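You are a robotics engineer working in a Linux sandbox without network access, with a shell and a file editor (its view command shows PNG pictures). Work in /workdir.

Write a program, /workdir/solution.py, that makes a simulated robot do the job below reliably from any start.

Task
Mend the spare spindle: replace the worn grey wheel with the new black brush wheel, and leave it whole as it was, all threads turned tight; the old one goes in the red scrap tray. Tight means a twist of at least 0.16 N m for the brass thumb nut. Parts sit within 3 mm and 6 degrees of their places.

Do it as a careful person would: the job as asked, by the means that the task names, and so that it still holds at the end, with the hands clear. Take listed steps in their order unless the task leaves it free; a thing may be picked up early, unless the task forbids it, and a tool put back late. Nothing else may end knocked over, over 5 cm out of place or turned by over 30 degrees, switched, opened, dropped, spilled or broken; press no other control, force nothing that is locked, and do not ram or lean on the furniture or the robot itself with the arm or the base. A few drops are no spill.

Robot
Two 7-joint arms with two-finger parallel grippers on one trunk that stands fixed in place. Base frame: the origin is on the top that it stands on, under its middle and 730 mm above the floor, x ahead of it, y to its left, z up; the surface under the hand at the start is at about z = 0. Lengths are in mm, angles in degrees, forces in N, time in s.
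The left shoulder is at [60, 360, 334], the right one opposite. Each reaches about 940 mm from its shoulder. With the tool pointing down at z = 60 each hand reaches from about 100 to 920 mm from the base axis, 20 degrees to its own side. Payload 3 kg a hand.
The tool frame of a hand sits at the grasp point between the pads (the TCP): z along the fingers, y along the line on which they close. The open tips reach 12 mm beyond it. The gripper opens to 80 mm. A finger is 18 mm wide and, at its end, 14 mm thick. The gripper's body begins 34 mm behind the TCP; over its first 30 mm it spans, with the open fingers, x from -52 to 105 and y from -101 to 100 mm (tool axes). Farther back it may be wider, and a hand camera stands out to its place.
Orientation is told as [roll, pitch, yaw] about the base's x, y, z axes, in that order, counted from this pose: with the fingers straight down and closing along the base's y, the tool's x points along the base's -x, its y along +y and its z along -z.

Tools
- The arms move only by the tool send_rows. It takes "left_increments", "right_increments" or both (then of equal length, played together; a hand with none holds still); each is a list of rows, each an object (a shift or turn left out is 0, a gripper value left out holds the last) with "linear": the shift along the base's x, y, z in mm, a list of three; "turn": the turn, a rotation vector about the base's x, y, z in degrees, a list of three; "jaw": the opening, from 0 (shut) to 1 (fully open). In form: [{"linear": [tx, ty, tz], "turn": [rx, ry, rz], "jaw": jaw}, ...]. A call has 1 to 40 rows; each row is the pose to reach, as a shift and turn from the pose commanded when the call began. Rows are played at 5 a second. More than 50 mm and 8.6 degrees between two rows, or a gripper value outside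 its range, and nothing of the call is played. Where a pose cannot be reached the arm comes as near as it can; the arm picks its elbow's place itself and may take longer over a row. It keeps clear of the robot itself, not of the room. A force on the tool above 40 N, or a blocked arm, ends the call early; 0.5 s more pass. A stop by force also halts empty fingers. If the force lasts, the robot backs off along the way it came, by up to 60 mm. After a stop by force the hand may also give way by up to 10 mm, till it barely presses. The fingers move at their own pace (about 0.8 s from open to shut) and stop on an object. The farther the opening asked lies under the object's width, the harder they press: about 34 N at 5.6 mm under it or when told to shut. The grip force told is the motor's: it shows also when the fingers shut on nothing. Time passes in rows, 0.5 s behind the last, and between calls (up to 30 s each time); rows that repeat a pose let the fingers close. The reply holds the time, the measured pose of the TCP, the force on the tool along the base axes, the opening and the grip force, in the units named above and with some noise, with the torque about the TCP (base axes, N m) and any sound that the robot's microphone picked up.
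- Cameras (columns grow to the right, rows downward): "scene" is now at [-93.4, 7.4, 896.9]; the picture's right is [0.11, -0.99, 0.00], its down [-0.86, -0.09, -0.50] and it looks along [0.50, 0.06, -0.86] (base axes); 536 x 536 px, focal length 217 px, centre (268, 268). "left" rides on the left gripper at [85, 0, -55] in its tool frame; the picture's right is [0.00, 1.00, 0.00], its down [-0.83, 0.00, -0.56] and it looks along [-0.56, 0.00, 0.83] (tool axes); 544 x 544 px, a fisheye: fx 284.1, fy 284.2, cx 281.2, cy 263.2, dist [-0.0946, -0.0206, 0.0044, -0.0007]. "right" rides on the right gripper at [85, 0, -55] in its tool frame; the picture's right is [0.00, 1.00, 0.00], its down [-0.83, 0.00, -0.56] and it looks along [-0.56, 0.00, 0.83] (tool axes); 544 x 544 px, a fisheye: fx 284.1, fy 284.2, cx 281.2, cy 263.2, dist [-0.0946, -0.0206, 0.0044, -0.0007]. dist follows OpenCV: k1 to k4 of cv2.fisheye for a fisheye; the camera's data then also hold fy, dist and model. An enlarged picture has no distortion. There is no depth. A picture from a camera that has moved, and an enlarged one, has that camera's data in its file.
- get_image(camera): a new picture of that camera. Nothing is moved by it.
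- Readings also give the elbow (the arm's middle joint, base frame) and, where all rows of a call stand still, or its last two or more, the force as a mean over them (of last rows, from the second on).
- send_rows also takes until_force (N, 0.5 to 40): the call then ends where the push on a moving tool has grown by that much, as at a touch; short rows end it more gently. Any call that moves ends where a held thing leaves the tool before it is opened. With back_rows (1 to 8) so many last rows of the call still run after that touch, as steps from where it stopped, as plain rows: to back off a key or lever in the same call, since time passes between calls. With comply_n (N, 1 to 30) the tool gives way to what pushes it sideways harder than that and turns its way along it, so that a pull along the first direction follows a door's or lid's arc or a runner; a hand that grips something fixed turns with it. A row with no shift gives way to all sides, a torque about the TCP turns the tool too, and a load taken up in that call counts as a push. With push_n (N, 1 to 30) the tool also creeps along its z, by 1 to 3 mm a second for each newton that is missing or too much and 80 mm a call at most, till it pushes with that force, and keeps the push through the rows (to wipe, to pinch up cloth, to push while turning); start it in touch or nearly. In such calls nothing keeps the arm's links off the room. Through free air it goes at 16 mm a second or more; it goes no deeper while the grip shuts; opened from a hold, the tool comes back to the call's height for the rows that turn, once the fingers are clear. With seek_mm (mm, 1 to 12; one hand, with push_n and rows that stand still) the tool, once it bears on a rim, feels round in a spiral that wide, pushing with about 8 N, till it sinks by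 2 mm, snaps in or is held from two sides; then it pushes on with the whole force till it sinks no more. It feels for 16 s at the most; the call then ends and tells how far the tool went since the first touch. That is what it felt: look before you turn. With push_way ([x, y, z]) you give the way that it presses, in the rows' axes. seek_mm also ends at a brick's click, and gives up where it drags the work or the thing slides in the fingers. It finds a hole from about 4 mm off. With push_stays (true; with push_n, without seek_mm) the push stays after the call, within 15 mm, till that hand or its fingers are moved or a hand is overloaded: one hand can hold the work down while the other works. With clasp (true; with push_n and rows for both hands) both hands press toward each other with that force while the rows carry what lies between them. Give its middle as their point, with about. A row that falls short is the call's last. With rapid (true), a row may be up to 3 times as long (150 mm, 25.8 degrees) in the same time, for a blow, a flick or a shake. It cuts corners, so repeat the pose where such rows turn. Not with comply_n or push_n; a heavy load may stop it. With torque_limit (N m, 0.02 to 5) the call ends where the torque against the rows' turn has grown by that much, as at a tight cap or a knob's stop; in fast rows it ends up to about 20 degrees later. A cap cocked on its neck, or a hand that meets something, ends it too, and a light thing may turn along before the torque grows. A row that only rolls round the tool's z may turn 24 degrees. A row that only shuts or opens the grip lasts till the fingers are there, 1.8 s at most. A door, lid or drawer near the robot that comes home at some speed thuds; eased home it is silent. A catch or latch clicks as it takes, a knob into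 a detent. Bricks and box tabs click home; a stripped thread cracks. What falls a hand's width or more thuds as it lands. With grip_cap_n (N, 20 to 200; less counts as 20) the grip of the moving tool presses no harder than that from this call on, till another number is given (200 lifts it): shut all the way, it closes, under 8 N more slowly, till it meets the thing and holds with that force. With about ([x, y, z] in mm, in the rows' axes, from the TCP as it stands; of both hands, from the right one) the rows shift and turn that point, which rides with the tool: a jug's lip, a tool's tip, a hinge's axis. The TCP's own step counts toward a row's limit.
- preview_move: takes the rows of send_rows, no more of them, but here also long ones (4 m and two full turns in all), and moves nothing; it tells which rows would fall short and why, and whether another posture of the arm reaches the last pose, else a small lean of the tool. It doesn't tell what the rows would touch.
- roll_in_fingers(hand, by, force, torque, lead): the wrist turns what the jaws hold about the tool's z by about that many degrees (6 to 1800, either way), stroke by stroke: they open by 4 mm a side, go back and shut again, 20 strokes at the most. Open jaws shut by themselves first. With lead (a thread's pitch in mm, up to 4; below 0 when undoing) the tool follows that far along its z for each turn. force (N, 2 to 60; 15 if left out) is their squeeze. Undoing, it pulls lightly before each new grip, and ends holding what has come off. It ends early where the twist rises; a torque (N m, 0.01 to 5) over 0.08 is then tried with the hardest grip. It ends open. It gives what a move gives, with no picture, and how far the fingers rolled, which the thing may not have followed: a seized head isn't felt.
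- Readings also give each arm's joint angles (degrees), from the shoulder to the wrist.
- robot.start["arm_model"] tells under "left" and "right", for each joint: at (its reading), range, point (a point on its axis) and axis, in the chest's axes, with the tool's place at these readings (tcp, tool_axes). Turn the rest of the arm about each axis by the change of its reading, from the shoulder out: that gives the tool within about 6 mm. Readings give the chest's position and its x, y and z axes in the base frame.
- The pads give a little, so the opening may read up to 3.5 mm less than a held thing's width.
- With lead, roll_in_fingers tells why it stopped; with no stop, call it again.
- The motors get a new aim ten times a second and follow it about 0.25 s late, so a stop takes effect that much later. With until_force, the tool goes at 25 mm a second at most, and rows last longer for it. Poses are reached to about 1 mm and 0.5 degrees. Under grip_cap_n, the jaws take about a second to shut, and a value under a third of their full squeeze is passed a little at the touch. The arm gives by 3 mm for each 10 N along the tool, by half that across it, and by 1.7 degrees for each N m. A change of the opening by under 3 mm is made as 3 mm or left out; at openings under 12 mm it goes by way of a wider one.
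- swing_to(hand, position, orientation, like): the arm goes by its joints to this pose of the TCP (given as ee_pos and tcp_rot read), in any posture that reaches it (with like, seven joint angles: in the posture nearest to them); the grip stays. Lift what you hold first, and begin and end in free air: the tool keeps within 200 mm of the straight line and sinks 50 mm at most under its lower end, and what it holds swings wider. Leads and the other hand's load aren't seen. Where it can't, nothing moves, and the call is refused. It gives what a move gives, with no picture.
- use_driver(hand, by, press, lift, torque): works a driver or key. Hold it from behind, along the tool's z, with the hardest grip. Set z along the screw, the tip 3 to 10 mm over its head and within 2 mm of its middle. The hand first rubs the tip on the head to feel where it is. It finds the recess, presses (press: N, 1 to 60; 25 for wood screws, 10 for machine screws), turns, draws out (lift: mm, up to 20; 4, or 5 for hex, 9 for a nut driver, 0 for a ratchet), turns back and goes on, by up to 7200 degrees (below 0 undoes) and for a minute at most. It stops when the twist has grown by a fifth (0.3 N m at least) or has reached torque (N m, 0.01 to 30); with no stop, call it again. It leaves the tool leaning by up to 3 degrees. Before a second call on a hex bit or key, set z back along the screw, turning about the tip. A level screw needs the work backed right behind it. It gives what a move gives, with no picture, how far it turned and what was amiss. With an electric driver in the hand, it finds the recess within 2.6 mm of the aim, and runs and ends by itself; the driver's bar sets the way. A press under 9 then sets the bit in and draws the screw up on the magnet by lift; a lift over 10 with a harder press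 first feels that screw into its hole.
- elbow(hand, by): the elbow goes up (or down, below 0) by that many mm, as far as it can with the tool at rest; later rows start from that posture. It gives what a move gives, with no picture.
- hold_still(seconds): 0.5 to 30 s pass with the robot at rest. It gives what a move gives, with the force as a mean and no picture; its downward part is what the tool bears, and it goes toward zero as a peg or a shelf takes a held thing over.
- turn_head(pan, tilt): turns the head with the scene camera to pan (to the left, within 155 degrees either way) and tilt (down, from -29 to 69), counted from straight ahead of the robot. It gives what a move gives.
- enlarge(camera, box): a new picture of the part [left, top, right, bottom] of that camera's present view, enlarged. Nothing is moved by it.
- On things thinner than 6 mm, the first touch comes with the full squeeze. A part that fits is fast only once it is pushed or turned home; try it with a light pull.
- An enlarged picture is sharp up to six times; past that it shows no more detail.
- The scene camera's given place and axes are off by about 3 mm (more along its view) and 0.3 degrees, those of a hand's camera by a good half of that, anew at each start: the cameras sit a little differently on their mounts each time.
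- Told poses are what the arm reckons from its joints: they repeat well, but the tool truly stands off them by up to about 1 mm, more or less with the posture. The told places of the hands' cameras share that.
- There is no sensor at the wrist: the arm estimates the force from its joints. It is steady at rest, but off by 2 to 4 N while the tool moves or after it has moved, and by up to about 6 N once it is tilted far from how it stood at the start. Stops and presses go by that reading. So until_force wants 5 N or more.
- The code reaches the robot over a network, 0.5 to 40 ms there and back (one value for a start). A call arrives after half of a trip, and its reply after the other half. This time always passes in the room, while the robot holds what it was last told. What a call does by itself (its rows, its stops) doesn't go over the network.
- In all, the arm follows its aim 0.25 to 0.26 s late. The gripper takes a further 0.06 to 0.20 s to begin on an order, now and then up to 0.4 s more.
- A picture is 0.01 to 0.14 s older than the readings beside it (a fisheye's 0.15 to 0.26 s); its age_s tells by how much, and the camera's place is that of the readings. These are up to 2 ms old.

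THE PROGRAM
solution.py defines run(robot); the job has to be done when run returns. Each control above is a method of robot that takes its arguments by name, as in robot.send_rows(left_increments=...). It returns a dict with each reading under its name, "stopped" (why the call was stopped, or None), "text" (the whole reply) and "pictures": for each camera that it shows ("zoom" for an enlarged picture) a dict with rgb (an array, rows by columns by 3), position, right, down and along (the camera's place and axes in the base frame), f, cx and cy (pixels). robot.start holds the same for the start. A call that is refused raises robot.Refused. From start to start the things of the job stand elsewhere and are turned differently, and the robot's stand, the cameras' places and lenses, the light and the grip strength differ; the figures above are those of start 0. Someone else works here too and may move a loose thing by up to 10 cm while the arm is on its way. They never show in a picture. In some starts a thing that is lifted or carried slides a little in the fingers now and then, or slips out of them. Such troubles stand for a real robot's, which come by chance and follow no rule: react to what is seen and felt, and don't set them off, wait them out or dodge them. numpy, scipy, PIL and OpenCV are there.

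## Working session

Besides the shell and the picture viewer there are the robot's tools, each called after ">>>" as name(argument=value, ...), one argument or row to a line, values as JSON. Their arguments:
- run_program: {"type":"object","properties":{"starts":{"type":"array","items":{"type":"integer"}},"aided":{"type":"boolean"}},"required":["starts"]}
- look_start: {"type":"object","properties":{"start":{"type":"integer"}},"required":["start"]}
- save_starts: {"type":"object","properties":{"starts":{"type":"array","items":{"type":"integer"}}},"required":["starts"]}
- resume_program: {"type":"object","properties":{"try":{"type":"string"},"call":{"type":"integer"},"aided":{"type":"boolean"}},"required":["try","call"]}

Start 0 reads:
clock: 0.0
left_ee_pos: [583.2, 166.7, 371.4]
left_tcp_rot: [0.0, 0.0, 0.0]
left_ft_force: [0.0, 0.0, 0.0]
left_torque: [0.0, 0.0, 0.0]
left_width: 79.9
left_finger_force: 0.1
left_joint angles: [14.4, 0.2, 5.9, 112.4, 0.0, 67.4, 20.3]
left_elbow: [138.1, 330.9, 650.1]
right_ee_pos: [475.1, -226.3, 365.7]
right_tcp_rot: [0.0, 0.0, 0.0]
right_ft_force: [0.0, 0.0, 0.0]
right_torque: [0.0, 0.0, 0.0]
right_width: 79.9
right_finger_force: 0.1
right_joint angles: [6.5, -21.1, 10.3, 135.5, 4.1, 65.4, 14.5]
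right_elbow: [19.8, -349.9, 658.2]
chest position: [0.1, -0.1, 333.9]
chest axes: [[1.0, 0.0, 0.0], [0.0, 1.0, 0.0], [0.0, 0.0, 1.0]]
head pan, tilt: [6.3, 59.7]
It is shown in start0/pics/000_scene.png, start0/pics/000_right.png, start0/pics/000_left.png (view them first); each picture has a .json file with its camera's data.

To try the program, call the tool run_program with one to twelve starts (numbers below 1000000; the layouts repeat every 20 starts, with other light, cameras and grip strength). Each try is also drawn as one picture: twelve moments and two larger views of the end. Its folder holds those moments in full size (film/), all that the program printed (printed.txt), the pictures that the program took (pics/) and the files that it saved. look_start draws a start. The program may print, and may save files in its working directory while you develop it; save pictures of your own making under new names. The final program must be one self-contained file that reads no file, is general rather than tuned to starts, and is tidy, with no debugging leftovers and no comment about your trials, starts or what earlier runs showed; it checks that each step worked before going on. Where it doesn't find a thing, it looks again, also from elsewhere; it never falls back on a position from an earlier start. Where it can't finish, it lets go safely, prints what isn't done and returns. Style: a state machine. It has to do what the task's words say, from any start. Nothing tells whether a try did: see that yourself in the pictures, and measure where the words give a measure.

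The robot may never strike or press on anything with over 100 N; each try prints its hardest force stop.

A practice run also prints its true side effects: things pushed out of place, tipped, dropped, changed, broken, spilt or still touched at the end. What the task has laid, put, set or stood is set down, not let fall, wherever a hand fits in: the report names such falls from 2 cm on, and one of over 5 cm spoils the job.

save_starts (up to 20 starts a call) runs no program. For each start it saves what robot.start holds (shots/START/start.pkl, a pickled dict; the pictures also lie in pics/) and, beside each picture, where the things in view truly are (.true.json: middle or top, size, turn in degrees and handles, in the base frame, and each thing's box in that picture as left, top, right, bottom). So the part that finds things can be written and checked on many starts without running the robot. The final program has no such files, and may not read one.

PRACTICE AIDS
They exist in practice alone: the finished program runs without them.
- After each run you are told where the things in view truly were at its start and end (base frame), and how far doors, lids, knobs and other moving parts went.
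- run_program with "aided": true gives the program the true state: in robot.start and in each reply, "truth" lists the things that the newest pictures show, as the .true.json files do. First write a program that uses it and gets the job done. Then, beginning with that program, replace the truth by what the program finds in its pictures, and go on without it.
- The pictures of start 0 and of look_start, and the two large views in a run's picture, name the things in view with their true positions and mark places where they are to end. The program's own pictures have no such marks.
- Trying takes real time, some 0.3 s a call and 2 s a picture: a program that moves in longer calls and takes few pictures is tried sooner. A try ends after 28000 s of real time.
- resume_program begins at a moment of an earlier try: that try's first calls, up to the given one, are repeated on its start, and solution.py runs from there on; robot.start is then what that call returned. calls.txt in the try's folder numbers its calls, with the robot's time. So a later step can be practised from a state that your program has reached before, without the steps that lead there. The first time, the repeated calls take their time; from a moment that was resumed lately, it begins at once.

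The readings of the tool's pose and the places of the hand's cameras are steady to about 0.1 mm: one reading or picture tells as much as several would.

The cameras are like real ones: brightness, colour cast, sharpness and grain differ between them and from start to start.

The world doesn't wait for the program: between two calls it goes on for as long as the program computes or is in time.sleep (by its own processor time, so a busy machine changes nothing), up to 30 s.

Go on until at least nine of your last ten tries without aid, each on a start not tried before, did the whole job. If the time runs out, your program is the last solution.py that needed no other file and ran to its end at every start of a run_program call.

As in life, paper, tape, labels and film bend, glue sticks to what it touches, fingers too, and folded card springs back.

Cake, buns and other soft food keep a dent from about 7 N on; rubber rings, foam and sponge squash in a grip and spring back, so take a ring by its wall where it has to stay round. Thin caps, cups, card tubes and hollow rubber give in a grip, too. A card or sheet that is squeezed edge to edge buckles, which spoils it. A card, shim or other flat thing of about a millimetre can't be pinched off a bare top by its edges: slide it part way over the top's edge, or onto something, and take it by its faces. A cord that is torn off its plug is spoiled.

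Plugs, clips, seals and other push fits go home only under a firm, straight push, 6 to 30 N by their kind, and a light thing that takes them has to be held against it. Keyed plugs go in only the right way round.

```bash
cd /workdir; ls -laR . | head -50; cat start0/pics/*.json; nproc; python3 -V
```

```text
.:
total 16
drwxr-xr-x  4 agent agent 4096 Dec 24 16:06 .
drwxr-xr-x 22 root  root  4096 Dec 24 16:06 ..
drwxr-xr-x  2 agent agent 4096 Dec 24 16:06 pics
drwxr-xr-x  3 agent agent 4096 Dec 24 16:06 start0

./pics:
total 8
drwxr-xr-x 2 agent agent 4096 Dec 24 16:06 .
drwxr-xr-x 4 agent agent 4096 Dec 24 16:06 ..

./start0:
total 12
drwxr-xr-x 3 agent agent 4096 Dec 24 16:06 .
drwxr-xr-x 4 agent agent 4096 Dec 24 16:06 ..
drwxr-xr-x 2 agent agent 4096 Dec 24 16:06 pics

./start0/pics:
total 1168
drwxr-xr-x 2 agent agent   4096 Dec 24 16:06 .
drwxr-xr-x 3 agent agent   4096 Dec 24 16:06 ..
-rw-r--r-- 1 agent agent    271 Jan  1  1970 000_left.json
-rw-r--r-- 1 agent agent 313980 Jan  1  1970 000_left.png
-rw-r--r-- 1 agent agent    269 Jan  1  1970 000_right.json
-rw-r--r-- 1 agent agent 429025 Jan  1  1970 000_right.png
-rw-r--r-- 1 agent agent    192 Jan  1  1970 000_scene.json
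-rw-r--r-- 1 agent agent 427197 Jan  1  1970 000_scene.png
{"position": [498.1, 167.0, 426.5], "right": [0.0002, 1.0, -0.0015], "down": [0.8268, 0.0007, 0.5625], "along": [0.5625, -0.0013, -0.8268], "f": 284.1, "cx": 281.2, "cy": 263.2, "fy": 284.2, "dist": [-0.0946, -0.0206, 0.0044, -0.0007], "model": "fisheye", "age_s": 0.231}{"position": [390.8, -226.2, 420.6], "right": [0.0, 1.0, -0.0013], "down": [0.8269, 0.0007, 0.5623], "along": [0.5623, -0.0011, -0.8269], "f": 284.1, "cx": 281.2, "cy": 263.2, "fy": 284.2, "dist": [-0.0946, -0.0206, 0.0044, -0.0007], "model": "fisheye", "age_s": 0.215}{"position": [-93.4, 7.4, 896.9], "right": [0.1093, -0.994, 0.0], "down": [-0.8583, -0.0943, -0.5044], "along": [0.5014, 0.0551, -0.8635], "f": 216.8, "cx": 268.0, "cy": 268.0, "age_s": 0.017}2
Python 3.13.15
```

View /workdir/start0/pics/000_scene.png

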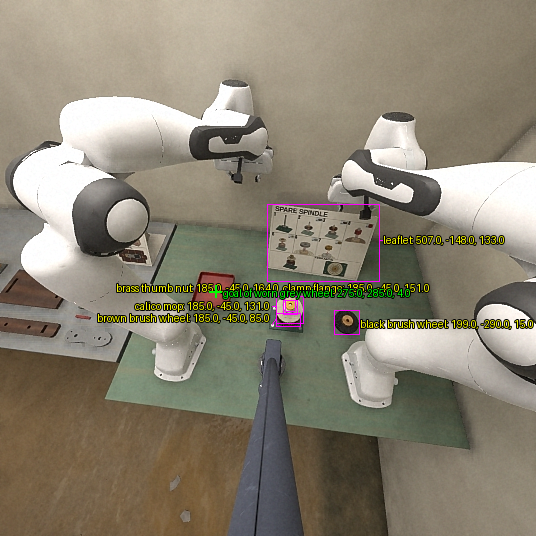

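View /workdir/start0/pics/000_right.png

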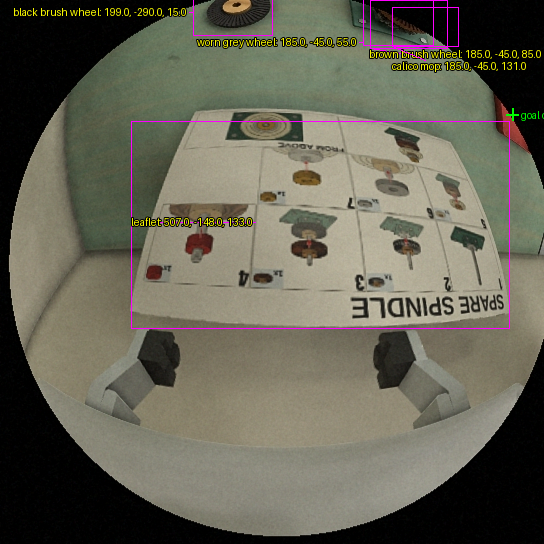

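View /workdir/start0/pics/000_left.png

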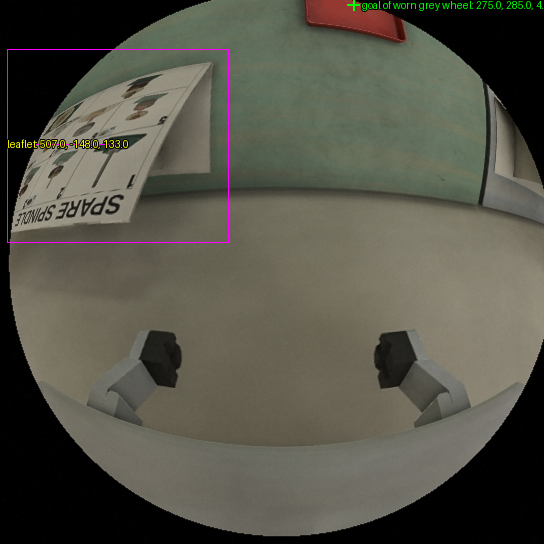

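>>> save_starts(
  starts=[0,1,2,3,4,5,6,7,8,9,10,11,12,13,14,15,16,17,18,19],
)

```text
shots/0: start.pkl, pics/000_scene.true.json, pics/000_right.true.json, pics/000_left.true.json
shots/1: start.pkl, pics/000_scene.true.json, pics/000_right.true.json, pics/000_left.true.json
shots/2: start.pkl, pics/000_scene.true.json, pics/000_right.true.json, pics/000_left.true.json
shots/3: start.pkl, pics/000_scene.true.json, pics/000_right.true.json, pics/000_left.true.json
shots/4: start.pkl, pics/000_scene.true.json, pics/000_right.true.json, pics/000_left.true.json
shots/5: start.pkl, pics/000_scene.true.json, pics/000_right.true.json, pics/000_left.true.json
shots/6: start.pkl, pics/000_scene.true.json, pics/000_right.true.json, pics/000_left.true.json
shots/7: start.pkl, pics/000_scene.true.json, pics/000_right.true.json, pics/000_left.true.json
shots/8: start.pkl, pics/000_scene.true.json, pics/000_right.true.json, pics/000_left.true.json
shots/9: start.pkl, pics/000_scene.true.json, pics/000_right.true.json, pics/000_left.true.json
shots/10: start.pkl, pics/000_scene.true.json, pics/000_right.true.json, pics/000_left.true.json
shots/11: start.pkl, pics/000_scene.true.json, pics/000_right.true.json, pics/000_left.true.json
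shots/12: start.pkl, pics/000_scene.true.json, pics/000_right.true.json, pics/000_left.true.json
shots/13: start.pkl, pics/000_scene.true.json, pics/000_right.true.json, pics/000_left.true.json
shots/14: start.pkl, pics/000_scene.true.json, pics/000_right.true.json, pics/000_left.true.json
shots/15: start.pkl, pics/000_scene.true.json, pics/000_right.true.json, pics/000_left.true.json
shots/16: start.pkl, pics/000_scene.true.json, pics/000_right.true.json, pics/000_left.true.json
shots/17: start.pkl, pics/000_scene.true.json, pics/000_right.true.json, pics/000_left.true.json
shots/18: start.pkl, pics/000_scene.true.json, pics/000_right.true.json, pics/000_left.true.json
shots/19: start.pkl, pics/000_scene.true.json, pics/000_right.true.json, pics/000_left.true.json
```

```bash
cd /workdir; ls -R shots/0; cat shots/0/pics/000_scene.true.json; echo; python3 -c "
import pickle
d=pickle.load(open('shots/0/start.pkl','rb'))
for k,v in d.items():
    if k=='pictures':
        for c,p in v.items(): print(c,{a:(b if a!='rgb' else b.shape) for a,b in p.items()})
    else: print(k,v)
"
```

```text
shots/0:
pics
start.pkl

shots/0/pics:
000_left.json
000_left.png
000_left.true.json
000_right.json
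000_right.png
000_right.true.json
000_scene.json
000_scene.png
000_scene.true.json
{"time_s": 0.0, "things": [{"name": "black brush wheel", "centre": [199.0, -290.0, 15.0], "size": [98.0, 98.0, 30.0], "yaw": -84.0, "tilt": 0, "foot_top_z": [0.0, 30.0], "box": [334, 310, 359, 334]}, {"name": "brown brush wheel", "centre": [185.0, -45.0, 85.0], "size": [98.0, 98.0, 30.0], "yaw": -90.0, "tilt": 0, "foot_top_z": [70.0, 100.0], "box": [276, 313, 300, 326]}, {"name": "calico mop", "centre": [185.0, -45.0, 131.0], "size": [98.0, 98.0, 30.0], "yaw": -90.0, "tilt": 0, "foot_top_z": [116.0, 146.0], "box": [276, 296, 303, 323]}, {"name": "clamp flange", "centre": [185.0, -45.0, 151.0], "size": [48.0, 48.0, 9.0], "yaw": -90.0, "tilt": 0, "foot_top_z": [146.0, 155.0], "box": [283, 300, 297, 314]}, {"name": "brass thumb nut", "centre": [185.0, -45.0, 164.0], "size": [36.0, 36.0, 17.0], "yaw": -90.0, "tilt": 0, "foot_top_z": [156.0, 173.0], "box": [285, 300, 295, 311]}, {"name": "worn grey wheel", "centre": [185.0, -45.0, 55.0], "size": [98.0, 98.0, 30.0], "yaw": -90.0, "tilt": 0, "foot_top_z": [40.0, 70.0]}, {"name": "spindle scrap", "top": [275.0, 285.0, 4.0], "size": [154.0, 154.0], "yaw": -90.0}, {"name": "leaflet", "centre": [507.0, -148.0, 133.0], "size": [420.0, 193.0, 265.0], "yaw": -93.0, "tilt": 0, "foot_top_z": [0.0, 265.0], "box": [267, 204, 379, 281]}]}
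stopped None
text clock: 0.0
left_ee_pos: [583.2, 166.7, 371.4]
left_tcp_rot: [0.0, 0.0, 0.0]
left_ft_force: [0.0, 0.0, 0.0]
left_torque: [0.0, 0.0, 0.0]
left_width: 79.9
left_finger_force: 0.1
left_joint angles: [14.4, 0.2, 5.9, 112.4, 0.0, 67.4, 20.3]
left_elbow: [138.1, 330.9, 650.1]
right_ee_pos: [475.1, -226.3, 365.7]
right_tcp_rot: [0.0, 0.0, 0.0]
right_ft_force: [0.0, 0.0, 0.0]
right_torque: [0.0, 0.0, 0.0]
right_width: 79.9
right_finger_force: 0.1
right_joint angles: [6.5, -21.1, 10.3, 135.5, 4.1, 65.4, 14.5]
right_elbow: [19.8, -349.9, 658.2]
chest position: [0.1, -0.1, 333.9]
chest axes: [[1.0, 0.0, 0.0], [0.0, 1.0, 0.0], [0.0, 0.0, 1.0]]
head pan, tilt: [6.3, 59.7]
clock 0.0
left_ee_pos [583.2, 166.7, 371.4]
left_tcp_rot [0.0, 0.0, 0.0]
left_ft_force [0.0, 0.0, 0.0]
left_torque [0.0, 0.0, 0.0]
left_width 79.9
left_finger_force 0.1
left_joint angles [14.4, 0.2, 5.9, 112.4, 0.0, 67.4, 20.3]
left_elbow [138.1, 330.9, 650.1]
right_ee_pos [475.1, -226.3, 365.7]
right_tcp_rot [0.0, 0.0, 0.0]
right_ft_force [0.0, 0.0, 0.0]
right_torque [0.0, 0.0, 0.0]
right_width 79.9
right_finger_force 0.1
right_joint angles [6.5, -21.1, 10.3, 135.5, 4.1, 65.4, 14.5]
right_elbow [19.8, -349.9, 658.2]
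chest position [0.1, -0.1, 333.9]
chest axes [[1.0, 0.0, 0.0], [0.0, 1.0, 0.0], [0.0, 0.0, 1.0]]
head pan, tilt [6.3, 59.7]
scene {'position': array([-93.4,   7.4, 896.9]), 'right': array([ 0.1093, -0.994 ,  0.    ]), 'down': array([-0.8583, -0.0943, -0.5044]), 'along': array([ 0.5014,  0.0551, -0.8635]), 'f': 216.8, 'cx': 268.0, 'cy': 268.0, 'age_s': 0.017, 'rgb': (536, 536, 3)}
right {'position': array([ 390.8, -226.2,  420.6]), 'right': array([ 0.    ,  1.    , -0.0013]), 'down': array([8.269e-01, 7.000e-04, 5.623e-01]), 'along': array([ 0.5623, -0.0011, -0.8269]), 'f': 284.1, 'cx': 281.2, 'cy': 263.2, 'fy': 284.2, 'dist': array([-0.0946, -0.0206,  0.0044, -0.0007]), 'model': 'fisheye', 'age_s': 0.215, 'rgb': (544, 544, 3)}
left {'position': array([498.1, 167. , 426.5]), 'right': array([ 2.0e-04,  1.0e+00, -1.5e-03]), 'down': array([8.268e-01, 7.000e-04, 5.625e-01]), 'along': array([ 0.5625, -0.0013, -0.8268]), 'f': 284.1, 'cx': 281.2, 'cy': 263.2, 'fy': 284.2, 'dist': array([-0.0946, -0.0206,  0.0044, -0.0007]), 'model': 'fisheye', 'age_s': 0.231, 'rgb': (544, 544, 3)}
arm_model {'left': {'at': [14.37, 0.19, 5.93, 112.39, -0.03, 67.42, 20.3], 'range': [[-164.0, 164.0], [-99.0, 99.0], [-164.0, 164.0], [6.0, 174.0], [-164.0, 164.0], [-33.0, 179.0], [-209.0, 119.0]], 'point': [[60.0, 360.0, 0.0], [60.0, 360.0, 0.0], [61.0, 359.7, 316.0], [138.4, 331.1, 315.8], [500.7, 197.1, 244.5], [500.7, 197.1, 244.5], [583.2, 166.6, 137.5]], 'axis': [[0.0, 0.0, -1.0], [0.2481, 0.9687, 0.0], [-0.0033, 0.0008, -1.0], [0.3469, 0.9379, -0.0004], [-0.8659, 0.3205, 0.384], [0.3471, 0.9378, 0.0001], [0.0, -0.0001, 1.0]], 'slides': [False, False, False, False, False, False, False], 'tcp': [583.2, 166.6, 37.5], 'tool_axes': [[-1.0, 0.0002, 0.0], [0.0002, 1.0, 0.0001], [0.0, 0.0001, -1.0]]},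 'right': {'at': [6.51, -21.13, 10.34, 135.52, 4.08, 65.37, 14.48], 'range': [[-164.0, 164.0], [-99.0, 99.0], [-164.0, 164.0], [6.0, 174.0], [-164.0, 164.0], [-33.0, 179.0], [-209.0, 119.0]], 'point': [[60.0, -360.0, 0.0], [60.0, -360.0, 0.0], [-53.2, -372.9, 294.8], [20.4, -349.6, 324.0], [390.1, -248.2, 238.7], [390.1, -248.2, 238.7], [475.3, -226.2, 131.6]], 'axis': [[0.0, 0.0, 1.0], [-0.1134, 0.9935, 0.0], [-0.3581, -0.0409, 0.9328], [-0.2779, 0.9584, -0.0647], [0.8801, 0.227, -0.4171], [-0.2498, 0.9683, 0.0], [-0.0004, -0.0001, -1.0]], 'slides': [False, False, False, False, False, False, False], 'tcp': [475.2, -226.2, 31.6], 'tool_axes': [[-1.0, 0.0002, 0.0004], [0.0002, 1.0, -0.0001], [-0.0004, -0.0001, -1.0]]}}
```

```bash
cd /workdir; python3 -c "
import json
for s in range(20):
    seen={}
    for c in ['scene','left','right']:
        d=json.load(open(f'shots/{s}/pics/000_{c}.true.json'))
        L=d if isinstance(d,list) else d.get('things',d)
        for t in L: seen.setdefault(t['name'],t)
    print('---',s)
    for n,t in seen.items(): print('  ',{k:v for k,v in t.items() if k!='box'})
" | head -150
```

```text
--- 0
   {'name': 'black brush wheel', 'centre': [199.0, -290.0, 15.0], 'size': [98.0, 98.0, 30.0], 'yaw': -84.0, 'tilt': 0, 'foot_top_z': [0.0, 30.0]}
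   {'name': 'brown brush wheel', 'centre': [185.0, -45.0, 85.0], 'size': [98.0, 98.0, 30.0], 'yaw': -90.0, 'tilt': 0, 'foot_top_z': [70.0, 100.0]}
   {'name': 'calico mop', 'centre': [185.0, -45.0, 131.0], 'size': [98.0, 98.0, 30.0], 'yaw': -90.0, 'tilt': 0, 'foot_top_z': [116.0, 146.0]}
   {'name': 'clamp flange', 'centre': [185.0, -45.0, 151.0], 'size': [48.0, 48.0, 9.0], 'yaw': -90.0, 'tilt': 0, 'foot_top_z': [146.0, 155.0]}
   {'name': 'brass thumb nut', 'centre': [185.0, -45.0, 164.0], 'size': [36.0, 36.0, 17.0], 'yaw': -90.0, 'tilt': 0, 'foot_top_z': [156.0, 173.0]}
   {'name': 'worn grey wheel', 'centre': [185.0, -45.0, 55.0], 'size': [98.0, 98.0, 30.0], 'yaw': -90.0, 'tilt': 0, 'foot_top_z': [40.0, 70.0]}
   {'name': 'spindle scrap', 'top': [275.0, 285.0, 4.0], 'size': [154.0, 154.0], 'yaw': -90.0}
   {'name': 'leaflet', 'centre': [507.0, -148.0, 133.0], 'size': [420.0, 193.0, 265.0], 'yaw': -93.0, 'tilt': 0, 'foot_top_z': [0.0, 265.0]}
--- 1
   {'name': 'black brush wheel', 'centre': [191.0, -198.0, 15.0], 'size': [98.0, 98.0, 30.0], 'yaw': -28.0, 'tilt': 0, 'foot_top_z': [0.0, 30.0]}
   {'name': 'brown brush wheel', 'centre': [285.0, 5.0, 85.0], 'size': [98.0, 98.0, 30.0], 'yaw': -90.0, 'tilt': 0, 'foot_top_z': [70.0, 100.0]}
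   {'name': 'calico mop', 'centre': [285.0, 5.0, 131.0], 'size': [98.0, 98.0, 30.0], 'yaw': -90.0, 'tilt': 0, 'foot_top_z': [116.0, 146.0]}
   {'name': 'clamp flange', 'centre': [285.0, 5.0, 151.0], 'size': [48.0, 48.0, 9.0], 'yaw': -90.0, 'tilt': 0, 'foot_top_z': [146.0, 155.0]}
   {'name': 'brass thumb nut', 'centre': [285.0, 5.0, 164.0], 'size': [36.0, 36.0, 17.0], 'yaw': -90.0, 'tilt': 0, 'foot_top_z': [156.0, 173.0]}
   {'name': 'worn grey wheel', 'centre': [285.0, 5.0, 55.0], 'size': [98.0, 98.0, 30.0], 'yaw': -90.0, 'tilt': 0, 'foot_top_z': [40.0, 70.0]}
   {'name': 'spindle scrap', 'top': [375.0, 335.0, 4.0], 'size': [154.0, 154.0], 'yaw': -90.0}
   {'name': 'leaflet', 'centre': [567.0, -142.0, 133.0], 'size': [420.0, 193.0, 265.0], 'yaw': -74.0, 'tilt': 0, 'foot_top_z': [0.0, 265.0]}
   {'name': 'red scrap tray', 'centre': [375.0, 335.0, 15.0], 'size': [160.0, 160.0, 30.0], 'yaw': -90.0, 'tilt': 0, 'foot_top_z': [0.0, 30.0]}
--- 2
   {'name': 'black brush wheel', 'centre': [266.0, -331.0, 15.0], 'size': [98.0, 98.0, 30.0], 'yaw': -44.0, 'tilt': 0, 'foot_top_z': [0.0, 30.0]}
   {'name': 'brown brush wheel', 'centre': [235.0, -45.0, 85.0], 'size': [98.0, 98.0, 30.0], 'yaw': -90.0, 'tilt': 0, 'foot_top_z': [70.0, 100.0]}
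   {'name': 'calico mop', 'centre': [235.0, -45.0, 131.0], 'size': [98.0, 98.0, 30.0], 'yaw': -90.0, 'tilt': 0, 'foot_top_z': [116.0, 146.0]}
   {'name': 'clamp flange', 'centre': [235.0, -45.0, 151.0], 'size': [48.0, 48.0, 9.0], 'yaw': -90.0, 'tilt': 0, 'foot_top_z': [146.0, 155.0]}
   {'name': 'brass thumb nut', 'centre': [235.0, -45.0, 164.0], 'size': [36.0, 36.0, 17.0], 'yaw': -90.0, 'tilt': 0, 'foot_top_z': [156.0, 173.0]}
   {'name': 'worn grey wheel', 'centre': [235.0, -45.0, 55.0], 'size': [98.0, 98.0, 30.0], 'yaw': -90.0, 'tilt': 0, 'foot_top_z': [40.0, 70.0]}
   {'name': 'spindle scrap', 'top': [325.0, 285.0, 4.0], 'size': [154.0, 154.0], 'yaw': -90.0}
   {'name': 'leaflet', 'centre': [554.0, -1.0, 133.0], 'size': [420.0, 193.0, 265.0], 'yaw': -98.0, 'tilt': 0, 'foot_top_z': [0.0, 265.0]}
--- 3
   {'name': 'black brush wheel', 'centre': [403.0, -383.0, 15.0], 'size': [98.0, 98.0, 30.0], 'yaw': 179.0, 'tilt': 0, 'foot_top_z': [0.0, 30.0]}
   {'name': 'brown brush wheel', 'centre': [285.0, -145.0, 85.0], 'size': [98.0, 98.0, 30.0], 'yaw': -90.0, 'tilt': 0, 'foot_top_z': [70.0, 100.0]}
   {'name': 'calico mop', 'centre': [285.0, -145.0, 131.0], 'size': [98.0, 98.0, 30.0], 'yaw': -90.0, 'tilt': 0, 'foot_top_z': [116.0, 146.0]}
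   {'name': 'clamp flange', 'centre': [285.0, -145.0, 151.0], 'size': [48.0, 48.0, 9.0], 'yaw': -90.0, 'tilt': 0, 'foot_top_z': [146.0, 155.0]}
   {'name': 'brass thumb nut', 'centre': [285.0, -145.0, 164.0], 'size': [36.0, 36.0, 17.0], 'yaw': -90.0, 'tilt': 0, 'foot_top_z': [156.0, 173.0]}
   {'name': 'worn grey wheel', 'centre': [285.0, -145.0, 55.0], 'size': [98.0, 98.0, 30.0], 'yaw': -90.0, 'tilt': 0, 'foot_top_z': [40.0, 70.0]}
   {'name': 'spindle scrap', 'top': [375.0, 185.0, 4.0], 'size': [154.0, 154.0], 'yaw': -90.0}
   {'name': 'red scrap tray', 'centre': [375.0, 185.0, 15.0], 'size': [160.0, 160.0, 30.0], 'yaw': -90.0, 'tilt': 0, 'foot_top_z': [0.0, 30.0]}
   {'name': 'leaflet', 'centre': [619.0, -228.0, 133.0], 'size': [420.0, 193.0, 265.0], 'yaw': -93.0, 'tilt': 0, 'foot_top_z': [0.0, 265.0]}
--- 4
   {'name': 'black brush wheel', 'centre': [297.0, -279.0, 15.0], 'size': [98.0, 98.0, 30.0], 'yaw': 45.0, 'tilt': 0, 'foot_top_z': [0.0, 30.0]}
   {'name': 'brown brush wheel', 'centre': [285.0, -95.0, 85.0], 'size': [98.0, 98.0, 30.0], 'yaw': -90.0, 'tilt': 0, 'foot_top_z': [70.0, 100.0]}
   {'name': 'calico mop', 'centre': [285.0, -95.0, 131.0], 'size': [98.0, 98.0, 30.0], 'yaw': -90.0, 'tilt': 0, 'foot_top_z': [116.0, 146.0]}
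   {'name': 'clamp flange', 'centre': [285.0, -95.0, 151.0], 'size': [48.0, 48.0, 9.0], 'yaw': -90.0, 'tilt': 0, 'foot_top_z': [146.0, 155.0]}
   {'name': 'brass thumb nut', 'centre': [285.0, -95.0, 164.0], 'size': [36.0, 36.0, 17.0], 'yaw': -90.0, 'tilt': 0, 'foot_top_z': [156.0, 173.0]}
   {'name': 'worn grey wheel', 'centre': [285.0, -95.0, 55.0], 'size': [98.0, 98.0, 30.0], 'yaw': -90.0, 'tilt': 0, 'foot_top_z': [40.0, 70.0]}
   {'name': 'spindle scrap', 'top': [375.0, 235.0, 4.0], 'size': [154.0, 154.0], 'yaw': -90.0}
   {'name': 'leaflet', 'centre': [612.0, -218.0, 133.0], 'size': [420.0, 193.0, 265.0], 'yaw': -89.0, 'tilt': 0, 'foot_top_z': [0.0, 265.0]}
--- 5
   {'name': 'black brush wheel', 'centre': [246.0, -148.0, 15.0], 'size': [98.0, 98.0, 30.0], 'yaw': -55.0, 'tilt': 0, 'foot_top_z': [0.0, 30.0]}
   {'name': 'brown brush wheel', 'centre': [235.0, 5.0, 85.0], 'size': [98.0, 98.0, 30.0], 'yaw': -90.0, 'tilt': 0, 'foot_top_z': [70.0, 100.0]}
   {'name': 'calico mop', 'centre': [235.0, 5.0, 131.0], 'size': [98.0, 98.0, 30.0], 'yaw': -90.0, 'tilt': 0, 'foot_top_z': [116.0, 146.0]}
   {'name': 'clamp flange', 'centre': [235.0, 5.0, 151.0], 'size': [48.0, 48.0, 9.0], 'yaw': -90.0, 'tilt': 0, 'foot_top_z': [146.0, 155.0]}
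   {'name': 'brass thumb nut', 'centre': [235.0, 5.0, 164.0], 'size': [36.0, 36.0, 17.0], 'yaw': -90.0, 'tilt': 0, 'foot_top_z': [156.0, 173.0]}
   {'name': 'worn grey wheel', 'centre': [235.0, 5.0, 55.0], 'size': [98.0, 98.0, 30.0], 'yaw': -90.0, 'tilt': 0, 'foot_top_z': [40.0, 70.0]}
   {'name': 'spindle scrap', 'top': [325.0, 335.0, 4.0], 'size': [154.0, 154.0], 'yaw': -90.0}
   {'name': 'leaflet', 'centre': [462.0, -204.0, 133.0], 'size': [420.0, 193.0, 265.0], 'yaw': -82.0, 'tilt': 0, 'foot_top_z': [0.0, 265.0]}
   {'name': 'red scrap tray', 'centre': [325.0, 335.0, 15.0], 'size': [160.0, 160.0, 30.0], 'yaw': -90.0, 'tilt': 0, 'foot_top_z': [0.0, 30.0]}
--- 6
   {'name': 'black brush wheel', 'centre': [307.0, -368.0, 15.0], 'size': [98.0, 98.0, 30.0], 'yaw': 52.0, 'tilt': 0, 'foot_top_z': [0.0, 30.0]}
   {'name': 'brown brush wheel', 'centre': [235.0, -195.0, 85.0], 'size': [98.0, 98.0, 30.0], 'yaw': -90.0, 'tilt': 0, 'foot_top_z': [70.0, 100.0]}
   {'name': 'calico mop', 'centre': [235.0, -195.0, 131.0], 'size': [98.0, 98.0, 30.0], 'yaw': -90.0, 'tilt': 0, 'foot_top_z': [116.0, 146.0]}
   {'name': 'clamp flange', 'centre': [235.0, -195.0, 151.0], 'size': [48.0, 48.0, 9.0], 'yaw': -90.0, 'tilt': 0, 'foot_top_z': [146.0, 155.0]}
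   {'name': 'brass thumb nut', 'centre': [235.0, -195.0, 164.0], 'size': [36.0, 36.0, 17.0], 'yaw': -90.0, 'tilt': 0, 'foot_top_z': [156.0, 173.0]}
   {'name': 'worn grey wheel', 'centre': [235.0, -195.0, 55.0], 'size': [98.0, 98.0, 30.0], 'yaw': -90.0, 'tilt': 0, 'foot_top_z': [40.0, 70.0]}
   {'name': 'spindle scrap', 'top': [325.0, 135.0, 4.0], 'size': [154.0, 154.0], 'yaw': -90.0}
   {'name': 'leaflet', 'centre': [553.0, -374.0, 133.0], 'size': [420.0, 193.0, 265.0], 'yaw': -90.0, 'tilt': 0, 'foot_top_z': [0.0, 265.0]}
--- 7
   {'name': 'black brush wheel', 'centre': [246.0, -263.0, 15.0], 'size': [98.0, 98.0, 30.0], 'yaw': -170.0, 'tilt': 0, 'foot_top_z': [0.0, 30.0]}
   {'name': 'brown brush wheel', 'centre': [285.0, -95.0, 85.0], 'size': [98.0, 98.0, 30.0], 'yaw': -90.0, 'tilt': 0, 'foot_top_z': [70.0, 100.0]}
   {'name': 'calico mop', 'centre': [285.0, -95.0, 131.0], 'size': [98.0, 98.0, 30.0], 'yaw': -90.0, 'tilt': 0, 'foot_top_z': [116.0, 146.0]}
   {'name': 'clamp flange', 'centre': [285.0, -95.0, 151.0], 'size': [48.0, 48.0, 9.0], 'yaw': -90.0, 'tilt': 0, 'foot_top_z': [146.0, 155.0]}
   {'name': 'brass thumb nut', 'centre': [285.0, -95.0, 164.0], 'size': [36.0, 36.0, 17.0], 'yaw': -90.0, 'tilt': 0, 'foot_top_z': [156.0, 173.0]}
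   {'name': 'worn grey wheel', 'centre': [285.0, -95.0, 55.0], 'size': [98.0, 98.0, 30.0], 'yaw': -90.0, 'tilt': 0, 'foot_top_z': [40.0, 70.0]}
   {'name': 'spindle scrap', 'top': [375.0, 235.0, 4.0], 'size': [154.0, 154.0], 'yaw': -90.0}
   {'name': 'leaflet', 'centre': [521.0, -114.0, 133.0], 'size': [420.0, 193.0, 265.0], 'yaw': -78.0, 'tilt': 0, 'foot_top_z': [0.0, 265.0]}
   {'name': 'red scrap tray', 'centre': [375.0, 235.0, 15.0], 'size': [160.0, 160.0, 30.0], 'yaw': -90.0, 'tilt': 0, 'foot_top_z': [0.0, 30.0]}
--- 8
   {'name': 'black brush wheel', 'centre': [275.0, -321.0, 15.0], 'size': [98.0, 98.0, 30.0], 'yaw': 13.0, 'tilt': 0, 'foot_top_z': [0.0, 30.0]}
   {'name': 'brown brush wheel', 'centre': [235.0, -45.0, 85.0], 'size': [98.0, 98.0, 30.0], 'yaw': -90.0, 'tilt': 0, 'foot_top_z': [70.0, 100.0]}
   {'name': 'calico mop', 'centre': [235.0, -45.0, 131.0], 'size': [98.0, 98.0, 30.0], 'yaw': -90.0, 'tilt': 0, 'foot_top_z': [116.0, 146.0]}
   {'name': 'clamp flange', 'centre': [235.0, -45.0, 151.0], 'size': [48.0, 48.0, 9.0], 'yaw': -90.0, 'tilt': 0, 'foot_top_z': [146.0, 155.0]}
   {'name': 'brass thumb nut', 'centre': [235.0, -45.0, 164.0], 'size': [36.0, 36.0, 17.0], 'yaw': -90.0, 'tilt': 0, 'foot_top_z': [156.0, 173.0]}
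   {'name': 'worn grey wheel', 'centre': [235.0, -45.0, 55.0], 'size': [98.0, 98.0, 30.0], 'yaw': -90.0, 'tilt': 0, 'foot_top_z': [40.0, 70.0]}
   {'name': 'spindle scrap', 'top': [325.0, 285.0, 4.0], 'size': [154.0, 154.0], 'yaw': -90.0}
   {'name': 'leaflet', 'centre': [562.0, -111.0, 133.0], 'size': [420.0, 193.0, 265.0], 'yaw': -91.0, 'tilt': 0, 'foot_top_z': [0.0, 265.0]}
--- 9
   {'name': 'black brush wheel', 'centre': [205.0, -136.0, 15.0], 'size': [98.0, 98.0, 30.0], 'yaw': 14.0, 'tilt': 0, 'foot_top_z': [0.0, 30.0]}
   {'name': 'brown brush wheel', 'centre': [285.0, 5.0, 85.0], 'size': [98.0, 98.0, 30.0], 'yaw': -90.0, 'tilt': 0, 'foot_top_z': [70.0, 100.0]}
   {'name': 'calico mop', 'centre': [285.0, 5.0, 131.0], 'size': [98.0, 98.0, 30.0], 'yaw': -90.0, 'tilt': 0, 'foot_top_z': [116.0, 146.0]}
   {'name': 'clamp flange', 'centre': [285.0, 5.0, 151.0], 'size': [48.0, 48.0, 9.0], 'yaw': -90.0, 'tilt': 0, 'foot_top_z': [146.0, 155.0]}
   {'name': 'brass thumb nut', 'centre': [285.0, 5.0, 164.0], 'size': [36.0, 36.0, 17.0], 'yaw': -90.0, 'tilt': 0, 'foot_top_z': [156.0, 173.0]}
   {'name': 'worn grey wheel', 'centre': [285.0, 5.0, 55.0], 'size': [98.0, 98.0, 30.0], 'yaw': -90.0, 'tilt': 0, 'foot_top_z': [40.0, 70.0]}
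   {'name': 'spindle scrap', 'top': [375.0, 335.0, 4.0], 'size': [154.0, 154.0], 'yaw': -90.0}
   {'name': 'leaflet', 'centre': [542.0, -195.0, 133.0], 'size': [420.0, 193.0, 265.0], 'yaw': -96.0, 'tilt': 0, 'foot_top_z': [0.0, 265.0]}
   {'name': 'red scrap tray', 'centre': [375.0, 335.0, 15.0], 'size': [160.0, 160.0, 30.0], 'yaw': -90.0, 'tilt': 0, 'foot_top_z': [0.0, 30.0]}
--- 10
   {'name': 'black brush wheel', 'centre': [289.0, -499.0, 15.0], 'size': [98.0, 98.0, 30.0], 'yaw': 14.0, 'tilt': 0, 'foot_top_z': [0.0, 30.0]}
   {'name': 'brown brush wheel', 'centre': [285.0, -145.0, 85.0], 'size': [98.0, 98.0, 30.0], 'yaw': -90.0, 'tilt': 0, 'foot_top_z': [70.0, 100.0]}
   {'name': 'calico mop', 'centre': [285.0, -145.0, 131.0], 'size': [98.0, 98.0, 30.0], 'yaw': -90.0, 'tilt': 0, 'foot_top_z': [116.0, 146.0]}
   {'name': 'clamp flange', 'centre': [285.0, -145.0, 151.0], 'size': [48.0, 48.0, 9.0], 'yaw': -90.0, 'tilt': 0, 'foot_top_z': [146.0, 155.0]}
   {'name': 'brass thumb nut', 'centre': [285.0, -145.0, 164.0], 'size': [36.0, 36.0, 17.0], 'yaw': -90.0, 'tilt': 0, 'foot_top_z': [156.0, 173.0]}
   {'name': 'worn grey wheel', 'centre': [285.0, -145.0, 55.0], 'size': [98.0, 98.0, 30.0], 'yaw': -90.0, 'tilt': 0, 'foot_top_z': [40.0, 70.0]}
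   {'name': 'spindle scrap', 'top': [375.0, 185.0, 4.0], 'size': [154.0, 154.0], 'yaw': -90.0}
   {'name': 'leaflet', 'centre': [563.0, -142.0, 133.0], 'size': [420.0, 193.0, 265.0], 'yaw': -105.0, 'tilt': 0, 'foot_top_z': [0.0, 265.0]}
--- 11
   {'name': 'black brush wheel', 'centre': [278.0, -286.0, 15.0], 'size': [98.0, 98.0, 30.0], 'yaw': -119.0, 'tilt': 0, 'foot_top_z': [0.0, 30.0]}
   {'name': 'brown brush wheel', 'centre': [285.0, -95.0, 85.0], 'size': [98.0, 98.0, 30.0], 'yaw': -90.0, 'tilt': 0, 'foot_top_z': [70.0, 100.0]}
   {'name': 'calico mop', 'centre': [285.0, -95.0, 131.0], 'size': [98.0, 98.0, 30.0], 'yaw': -90.0, 'tilt': 0, 'foot_top_z': [116.0, 146.0]}
   {'name': 'clamp flange', 'centre': [285.0, -95.0, 151.0], 'size': [48.0, 48.0, 9.0], 'yaw': -90.0, 'tilt': 0, 'foot_top_z': [146.0, 155.0]}
   {'name': 'brass thumb nut', 'centre': [285.0, -95.0, 164.0], 'size': [36.0, 36.0, 17.0], 'yaw': -90.0, 'tilt': 0, 'foot_top_z': [156.0, 173.0]}
   {'name': 'worn grey wheel', 'centre': [285.0, -95.0, 55.0], 'size': [98.0, 98.0, 30.0], 'yaw': -90.0, 'tilt': 0, 'foot_top_z': [40.0, 70.0]}
   {'name': 'spindle scrap', 'top': [375.0, 235.0, 4.0], 'size': [154.0, 154.0], 'yaw': -90.0}
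   {'name': 'leaflet', 'centre': [577.0, -120.0, 133.0], 'size': [420.0, 193.0, 265.0], 'yaw': -83.0, 'tilt': 0, 'foot_top_z': [0.0, 265.0]}
--- 12
   {'name': 'black brush wheel', 'centre': [111.0, -218.0, 15.0], 'size': [98.0, 98.0, 30.0], 'yaw': 70.0, 'tilt': 0, 'foot_top_z': [0.0, 30.0]}
   {'name': 'brown brush wheel', 'centre': [235.0, 5.0, 85.0], 'size': [98.0, 98.0, 30.0], 'yaw': -90.0, 'tilt': 0, 'foot_top_z': [70.0, 100.0]}
   {'name': 'calico mop', 'centre': [235.0, 5.0, 131.0], 'size': [98.0, 98.0, 30.0], 'yaw': -90.0, 'tilt': 0, 'foot_top_z': [116.0, 146.0]}
   {'name': 'clamp flange', 'centre': [235.0, 5.0, 151.0], 'size': [48.0, 48.0, 9.0], 'yaw': -90.0, 'tilt': 0, 'foot_top_z': [146.0, 155.0]}
   {'name': 'brass thumb nut', 'centre': [235.0, 5.0, 164.0], 'size': [36.0, 36.0, 17.0], 'yaw': -90.0, 'tilt': 0, 'foot_top_z': [156.0, 173.0]}
   {'name': 'worn grey wheel', 'centre': [235.0, 5.0, 55.0], 'size': [98.0, 98.0, 30.0], 'yaw': -90.0, 'tilt': 0, 'foot_top_z': [40.0, 70.0]}
   {'name': 'spindle scrap', 'top': [325.0, 335.0, 4.0], 'size': [154.0, 154.0], 'yaw': -90.0}
   {'name': 'leaflet', 'centre': [510.0, 12.0, 133.0], 'size': [420.0, 193.0, 265.0], 'yaw': -96.0, 'tilt': 0, 'foot_top_z': [0.0, 265.0]}
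--- 13
   {'name': 'black brush wheel', 'centre': [266.0, -272.0, 15.0], 'size': [98.0, 98.0, 30.0], 'yaw': -67.0, 'tilt': 0, 'foot_top_z': [0.0, 30.0]}
   {'name': 'brown brush wheel', 'centre': [285.0, -95.0, 85.0], 'size': [98.0, 98.0, 30.0], 'yaw': -90.0, 'tilt': 0, 'foot_top_z': [70.0, 100.0]}
   {'name': 'calico mop', 'centre': [285.0, -95.0, 131.0], 'size': [98.0, 98.0, 30.0], 'yaw': -90.0, 'tilt': 0, 'foot_top_z': [116.0, 146.0]}
   {'name': 'clamp flange', 'centre': [285.0, -95.0, 151.0], 'size': [48.0, 48.0, 9.0], 'yaw': -90.0, 'tilt': 0, 'foot_top_z': [146.0, 155.0]}
   {'name': 'brass thumb nut', 'centre': [285.0, -95.0, 164.0], 'size': [36.0, 36.0, 17.0], 'yaw': -90.0, 'tilt': 0, 'foot_top_z': [156.0, 173.0]}
   {'name': 'worn grey wheel', 'centre': [285.0, -95.0, 55.0], 'size': [98.0, 98.0, 30.0], 'yaw': -90.0, 'tilt': 0, 'foot_top_z': [40.0, 70.0]}
   {'name': 'spindle scrap', 'top': [375.0, 235.0, 4.0], 'size': [154.0, 154.0], 'yaw': -90.0}
   {'name': 'leaflet', 'centre': [606.0, -195.0, 133.0], 'size': [420.0, 193.0, 265.0], 'yaw': -85.0, 'tilt': 0, 'foot_top_z': [0.0, 265.0]}
   {'name': 'red scrap tray', 'centre': [375.0, 235.0, 15.0], 'size': [160.0, 160.0, 30.0], 'yaw': -90.0, 'tilt': 0, 'foot_top_z': [0.0, 30.0]}
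--- 14
   {'name': 'black brush wheel', 'centre': [267.0, -194.0, 15.0], 'size': [98.0, 98.0, 30.0], 'yaw': -64.0, 'tilt': 0, 'foot_top_z': [0.0, 30.0]}
   {'name': 'brown brush wheel', 'centre': [235.0, -45.0, 85.0], 'size': [98.0, 98.0, 30.0], 'yaw': -90.0, 'tilt': 0, 'foot_top_z': [70.0, 100.0]}
   {'name': 'calico mop', 'centre': [235.0, -45.0, 131.0], 'size': [98.0, 98.0, 30.0], 'yaw': -90.0, 'tilt': 0, 'foot_top_z': [116.0, 146.0]}
   {'name': 'clamp flange', 'centre': [235.0, -45.0, 151.0], 'size': [48.0, 48.0, 9.0], 'yaw': -90.0, 'tilt': 0, 'foot_top_z': [146.0, 155.0]}
   {'name': 'brass thumb nut', 'centre': [235.0, -45.0, 164.0], 'size': [36.0, 36.0, 17.0], 'yaw': -90.0, 'tilt': 0, 'foot_top_z': [156.0, 173.0]}
   {'name': 'worn grey wheel', 'centre': [235.0, -45.0, 55.0], 'size': [98.0, 98.0, 30.0], 'yaw': -90.0, 'tilt': 0, 'foot_top_z': [40.0, 70.0]}
   {'name': 'spindle scrap', 'top': [325.0, 285.0, 4.0], 'size': [154.0, 154.0], 'yaw': -90.0}
   {'name': 'leaflet', 'centre': [486.0, -74.0, 133.0], 'size': [420.0, 193.0, 265.0], 'yaw': -88.0, 'tilt': 0, 'foot_top_z': [0.0, 265.0]}
--- 15
   {'name': 'black brush wheel', 'centre': [272.0, -266.0, 15.0], 'size': [98.0, 98.0, 30.0], 'yaw': 27.0, 'tilt': 0, 'foot_top_z': [0.0, 30.0]}
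   {'name': 'brown brush wheel', 'centre': [235.0, -45.0, 85.0], 'size': [98.0, 98.0, 30.0], 'yaw': -90.0, 'tilt': 0, 'foot_top_z': [70.0, 100.0]}
   {'name': 'calico mop', 'centre': [235.0, -45.0, 131.0], 'size': [98.0, 98.0, 30.0], 'yaw': -90.0, 'tilt': 0, 'foot_top_z': [116.0, 146.0]}
   {'name': 'clamp flange', 'centre': [235.0, -45.0, 151.0], 'size': [48.0, 48.0, 9.0], 'yaw': -90.0, 'tilt': 0, 'foot_top_z': [146.0, 155.0]}
   {'name': 'brass thumb nut', 'centre': [235.0, -45.0, 164.0], 'size': [36.0, 36.0, 17.0], 'yaw': -90.0, 'tilt': 0, 'foot_top_z': [156.0, 173.0]}
   {'name': 'worn grey wheel', 'centre': [235.0, -45.0, 55.0], 'size': [98.0, 98.0, 30.0], 'yaw': -90.0, 'tilt': 0, 'foot_top_z': [40.0, 70.0]}
   {'name': 'spindle scrap', 'top': [325.0, 285.0, 4.0], 'size': [154.0, 154.0], 'yaw': -90.0}
   {'name': 'leaflet', 'centre': [513.0, -53.0, 133.0], 'size': [420.0, 193.0, 265.0], 'yaw': -92.0, 'tilt': 0, 'foot_top_z': [0.0, 265.0]}
```

```bash
cd /workdir; python3 -c "
import json,pickle
for s in range(20):
    seen={}
    for c in ['scene','left','right']:
        d=json.load(open(f'shots/{s}/pics/000_{c}.true.json'))
        for t in d['things']: seen.setdefault(t['name'],t)
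    st=pickle.load(open(f'shots/{s}/start.pkl','rb'))
    g=lambda n:(seen[n].get('centre') or seen[n].get('top')) if n in seen else None
    print(s,'sp',g('brass thumb nut'),'blk',g('black brush wheel')[:2],'tray',g('spindle scrap')[:2],'leaf',g('leaflet')[:2],seen['leaflet']['yaw'],'grey',g('worn grey wheel')[2],'brown',g('brown brush wheel')[2],'mop',g('calico mop')[2],[n for n in seen if n not in ['black brush wheel','brown brush wheel','calico mop','clamp flange','brass thumb nut','worn grey wheel','spindle scrap','leaflet','red scrap tray']], st['left_ee_pos'],st['right_ee_pos'],st['chest position'],st['head pan, tilt'])
"
python3 -c "
from PIL import Image
W=Image.new('RGB',(536*4,536*3))
for s in range(12):
    W.paste(Image.open(f'shots/{s}/pics/000_scene.png'),((s%4)*536,(s//4)*536))
W.save('pics/m0.png')
"
```

```text
0 sp [185.0, -45.0, 164.0] blk [199.0, -290.0] tray [275.0, 285.0] leaf [507.0, -148.0] -93.0 grey 55.0 brown 85.0 mop 131.0 [] [583.2, 166.7, 371.4] [475.1, -226.3, 365.7] [0.1, -0.1, 333.9] [6.3, 59.7]
1 sp [285.0, 5.0, 164.0] blk [191.0, -198.0] tray [375.0, 335.0] leaf [567.0, -142.0] -74.0 grey 55.0 brown 85.0 mop 131.0 [] [507.7, 271.8, 365.6] [503.8, -114.2, 428.7] [-0.1, -0.1, 333.9] [9.6, 63.6]
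2 sp [235.0, -45.0, 164.0] blk [266.0, -331.0] tray [325.0, 285.0] leaf [554.0, -1.0] -98.0 grey 55.0 brown 85.0 mop 131.0 [] [565.2, 140.7, 421.2] [469.7, -249.1, 456.0] [0.0, -0.0, 334.0] [0.4, 68.8]
3 sp [285.0, -145.0, 164.0] blk [403.0, -383.0] tray [375.0, 185.0] leaf [619.0, -228.0] -93.0 grey 55.0 brown 85.0 mop 131.0 [] [481.6, 59.3, 401.5] [426.8, -461.9, 420.8] [-0.2, 0.3, 334.0] [-9.9, 60.9]
4 sp [285.0, -95.0, 164.0] blk [297.0, -279.0] tray [375.0, 235.0] leaf [612.0, -218.0] -89.0 grey 55.0 brown 85.0 mop 131.0 [] [479.8, 70.2, 437.3] [404.8, -345.6, 440.2] [0.0, -0.0, 333.9] [-2.4, 64.1]
5 sp [235.0, 5.0, 164.0] blk [246.0, -148.0] tray [325.0, 335.0] leaf [462.0, -204.0] -82.0 grey 55.0 brown 85.0 mop 131.0 [] [491.6, 297.8, 366.4] [630.2, -176.3, 380.9] [0.1, -0.1, 334.1] [12.3, 59.9]
6 sp [235.0, -195.0, 164.0] blk [307.0, -368.0] tray [325.0, 135.0] leaf [553.0, -374.0] -90.0 grey 55.0 brown 85.0 mop 131.0 [] [509.5, -76.1, 375.2] [330.1, -492.8, 435.0] [0.1, -0.0, 334.0] [-9.3, 59.6]
7 sp [285.0, -95.0, 164.0] blk [246.0, -263.0] tray [375.0, 235.0] leaf [521.0, -114.0] -78.0 grey 55.0 brown 85.0 mop 131.0 [] [557.7, 55.6, 359.8] [506.9, -305.3, 365.1] [-0.1, -0.0, 334.1] [0.1, 65.0]
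8 sp [235.0, -45.0, 164.0] blk [275.0, -321.0] tray [325.0, 285.0] leaf [562.0, -111.0] -91.0 grey 55.0 brown 85.0 mop 131.0 [] [592.5, 182.2, 407.0] [609.7, -291.2, 441.5] [0.2, -0.2, 333.9] [-5.0, 66.2]
9 sp [285.0, 5.0, 164.0] blk [205.0, -136.0] tray [375.0, 335.0] leaf [542.0, -195.0] -96.0 grey 55.0 brown 85.0 mop 131.0 [] [578.6, 286.8, 388.8] [619.3, -200.3, 408.2] [0.0, -0.0, 334.0] [11.0, 68.6]
10 sp [285.0, -145.0, 164.0] blk [289.0, -499.0] tray [375.0, 185.0] leaf [563.0, -142.0] -105.0 grey 55.0 brown 85.0 mop 131.0 [] [569.8, -29.6, 381.6] [382.3, -398.9, 354.9] [-0.0, -0.2, 333.9] [-13.8, 63.5]
11 sp [285.0, -95.0, 164.0] blk [278.0, -286.0] tray [375.0, 235.0] leaf [577.0, -120.0] -83.0 grey 55.0 brown 85.0 mop 131.0 [] [626.8, 130.4, 402.8] [542.4, -355.4, 386.5] [-0.0, -0.1, 334.0] [-8.6, 67.3]
12 sp [235.0, 5.0, 164.0] blk [111.0, -218.0] tray [325.0, 335.0] leaf [510.0, 12.0] -96.0 grey 55.0 brown 85.0 mop 131.0 [] [635.3, 290.1, 391.6] [611.2, -152.4, 402.0] [0.2, -0.1, 334.2] [11.9, 69.5]
13 sp [285.0, -95.0, 164.0] blk [266.0, -272.0] tray [375.0, 235.0] leaf [606.0, -195.0] -85.0 grey 55.0 brown 85.0 mop 131.0 [] [596.3, 106.8, 349.8] [537.8, -407.9, 349.6] [-0.0, 0.0, 334.2] [-2.6, 65.4]
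14 sp [235.0, -45.0, 164.0] blk [267.0, -194.0] tray [325.0, 285.0] leaf [486.0, -74.0] -88.0 grey 55.0 brown 85.0 mop 131.0 [] [646.0, 182.8, 395.1] [579.9, -245.7, 413.5] [-0.1, -0.1, 333.9] [-3.6, 62.9]
15 sp [235.0, -45.0, 164.0] blk [272.0, -266.0] tray [325.0, 285.0] leaf [513.0, -53.0] -92.0 grey 55.0 brown 85.0 mop 131.0 [] [638.8, 196.6, 437.0] [457.9, -252.8, 431.2] [-0.0, -0.0, 334.0] [5.4, 65.8]
16 sp [185.0, -45.0, 164.0] blk [234.0, -224.0] tray [275.0, 285.0] leaf [475.0, -213.0] -85.0 grey 55.0 brown 85.0 mop 131.0 [] [531.3, 185.1, 420.2] [525.7, -207.0, 410.9] [-0.0, -0.2, 334.0] [7.2, 61.4]
17 sp [235.0, -195.0, 164.0] blk [337.0, -343.0] tray [325.0, 135.0] leaf [523.0, -200.0] -92.0 grey 55.0 brown 85.0 mop 131.0 [] [480.7, -64.3, 416.2] [337.4, -446.7, 447.5] [0.0, 0.1, 333.9] [-11.1, 64.0]
18 sp [235.0, -45.0, 164.0] blk [280.0, -274.0] tray [325.0, 285.0] leaf [502.0, -202.0] -93.0 grey 55.0 brown 85.0 mop 131.0 [] [569.6, 204.0, 403.0] [567.7, -380.6, 369.0] [0.0, -0.0, 333.9] [-2.8, 61.9]
19 sp [285.0, -145.0, 164.0] blk [252.0, -357.0] tray [375.0, 185.0] leaf [512.0, -200.0] -84.0 grey 55.0 brown 85.0 mop 131.0 [] [581.0, 15.6, 360.9] [359.1, -423.4, 433.8] [-0.1, 0.0, 334.1] [-18.0, 62.9]
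```

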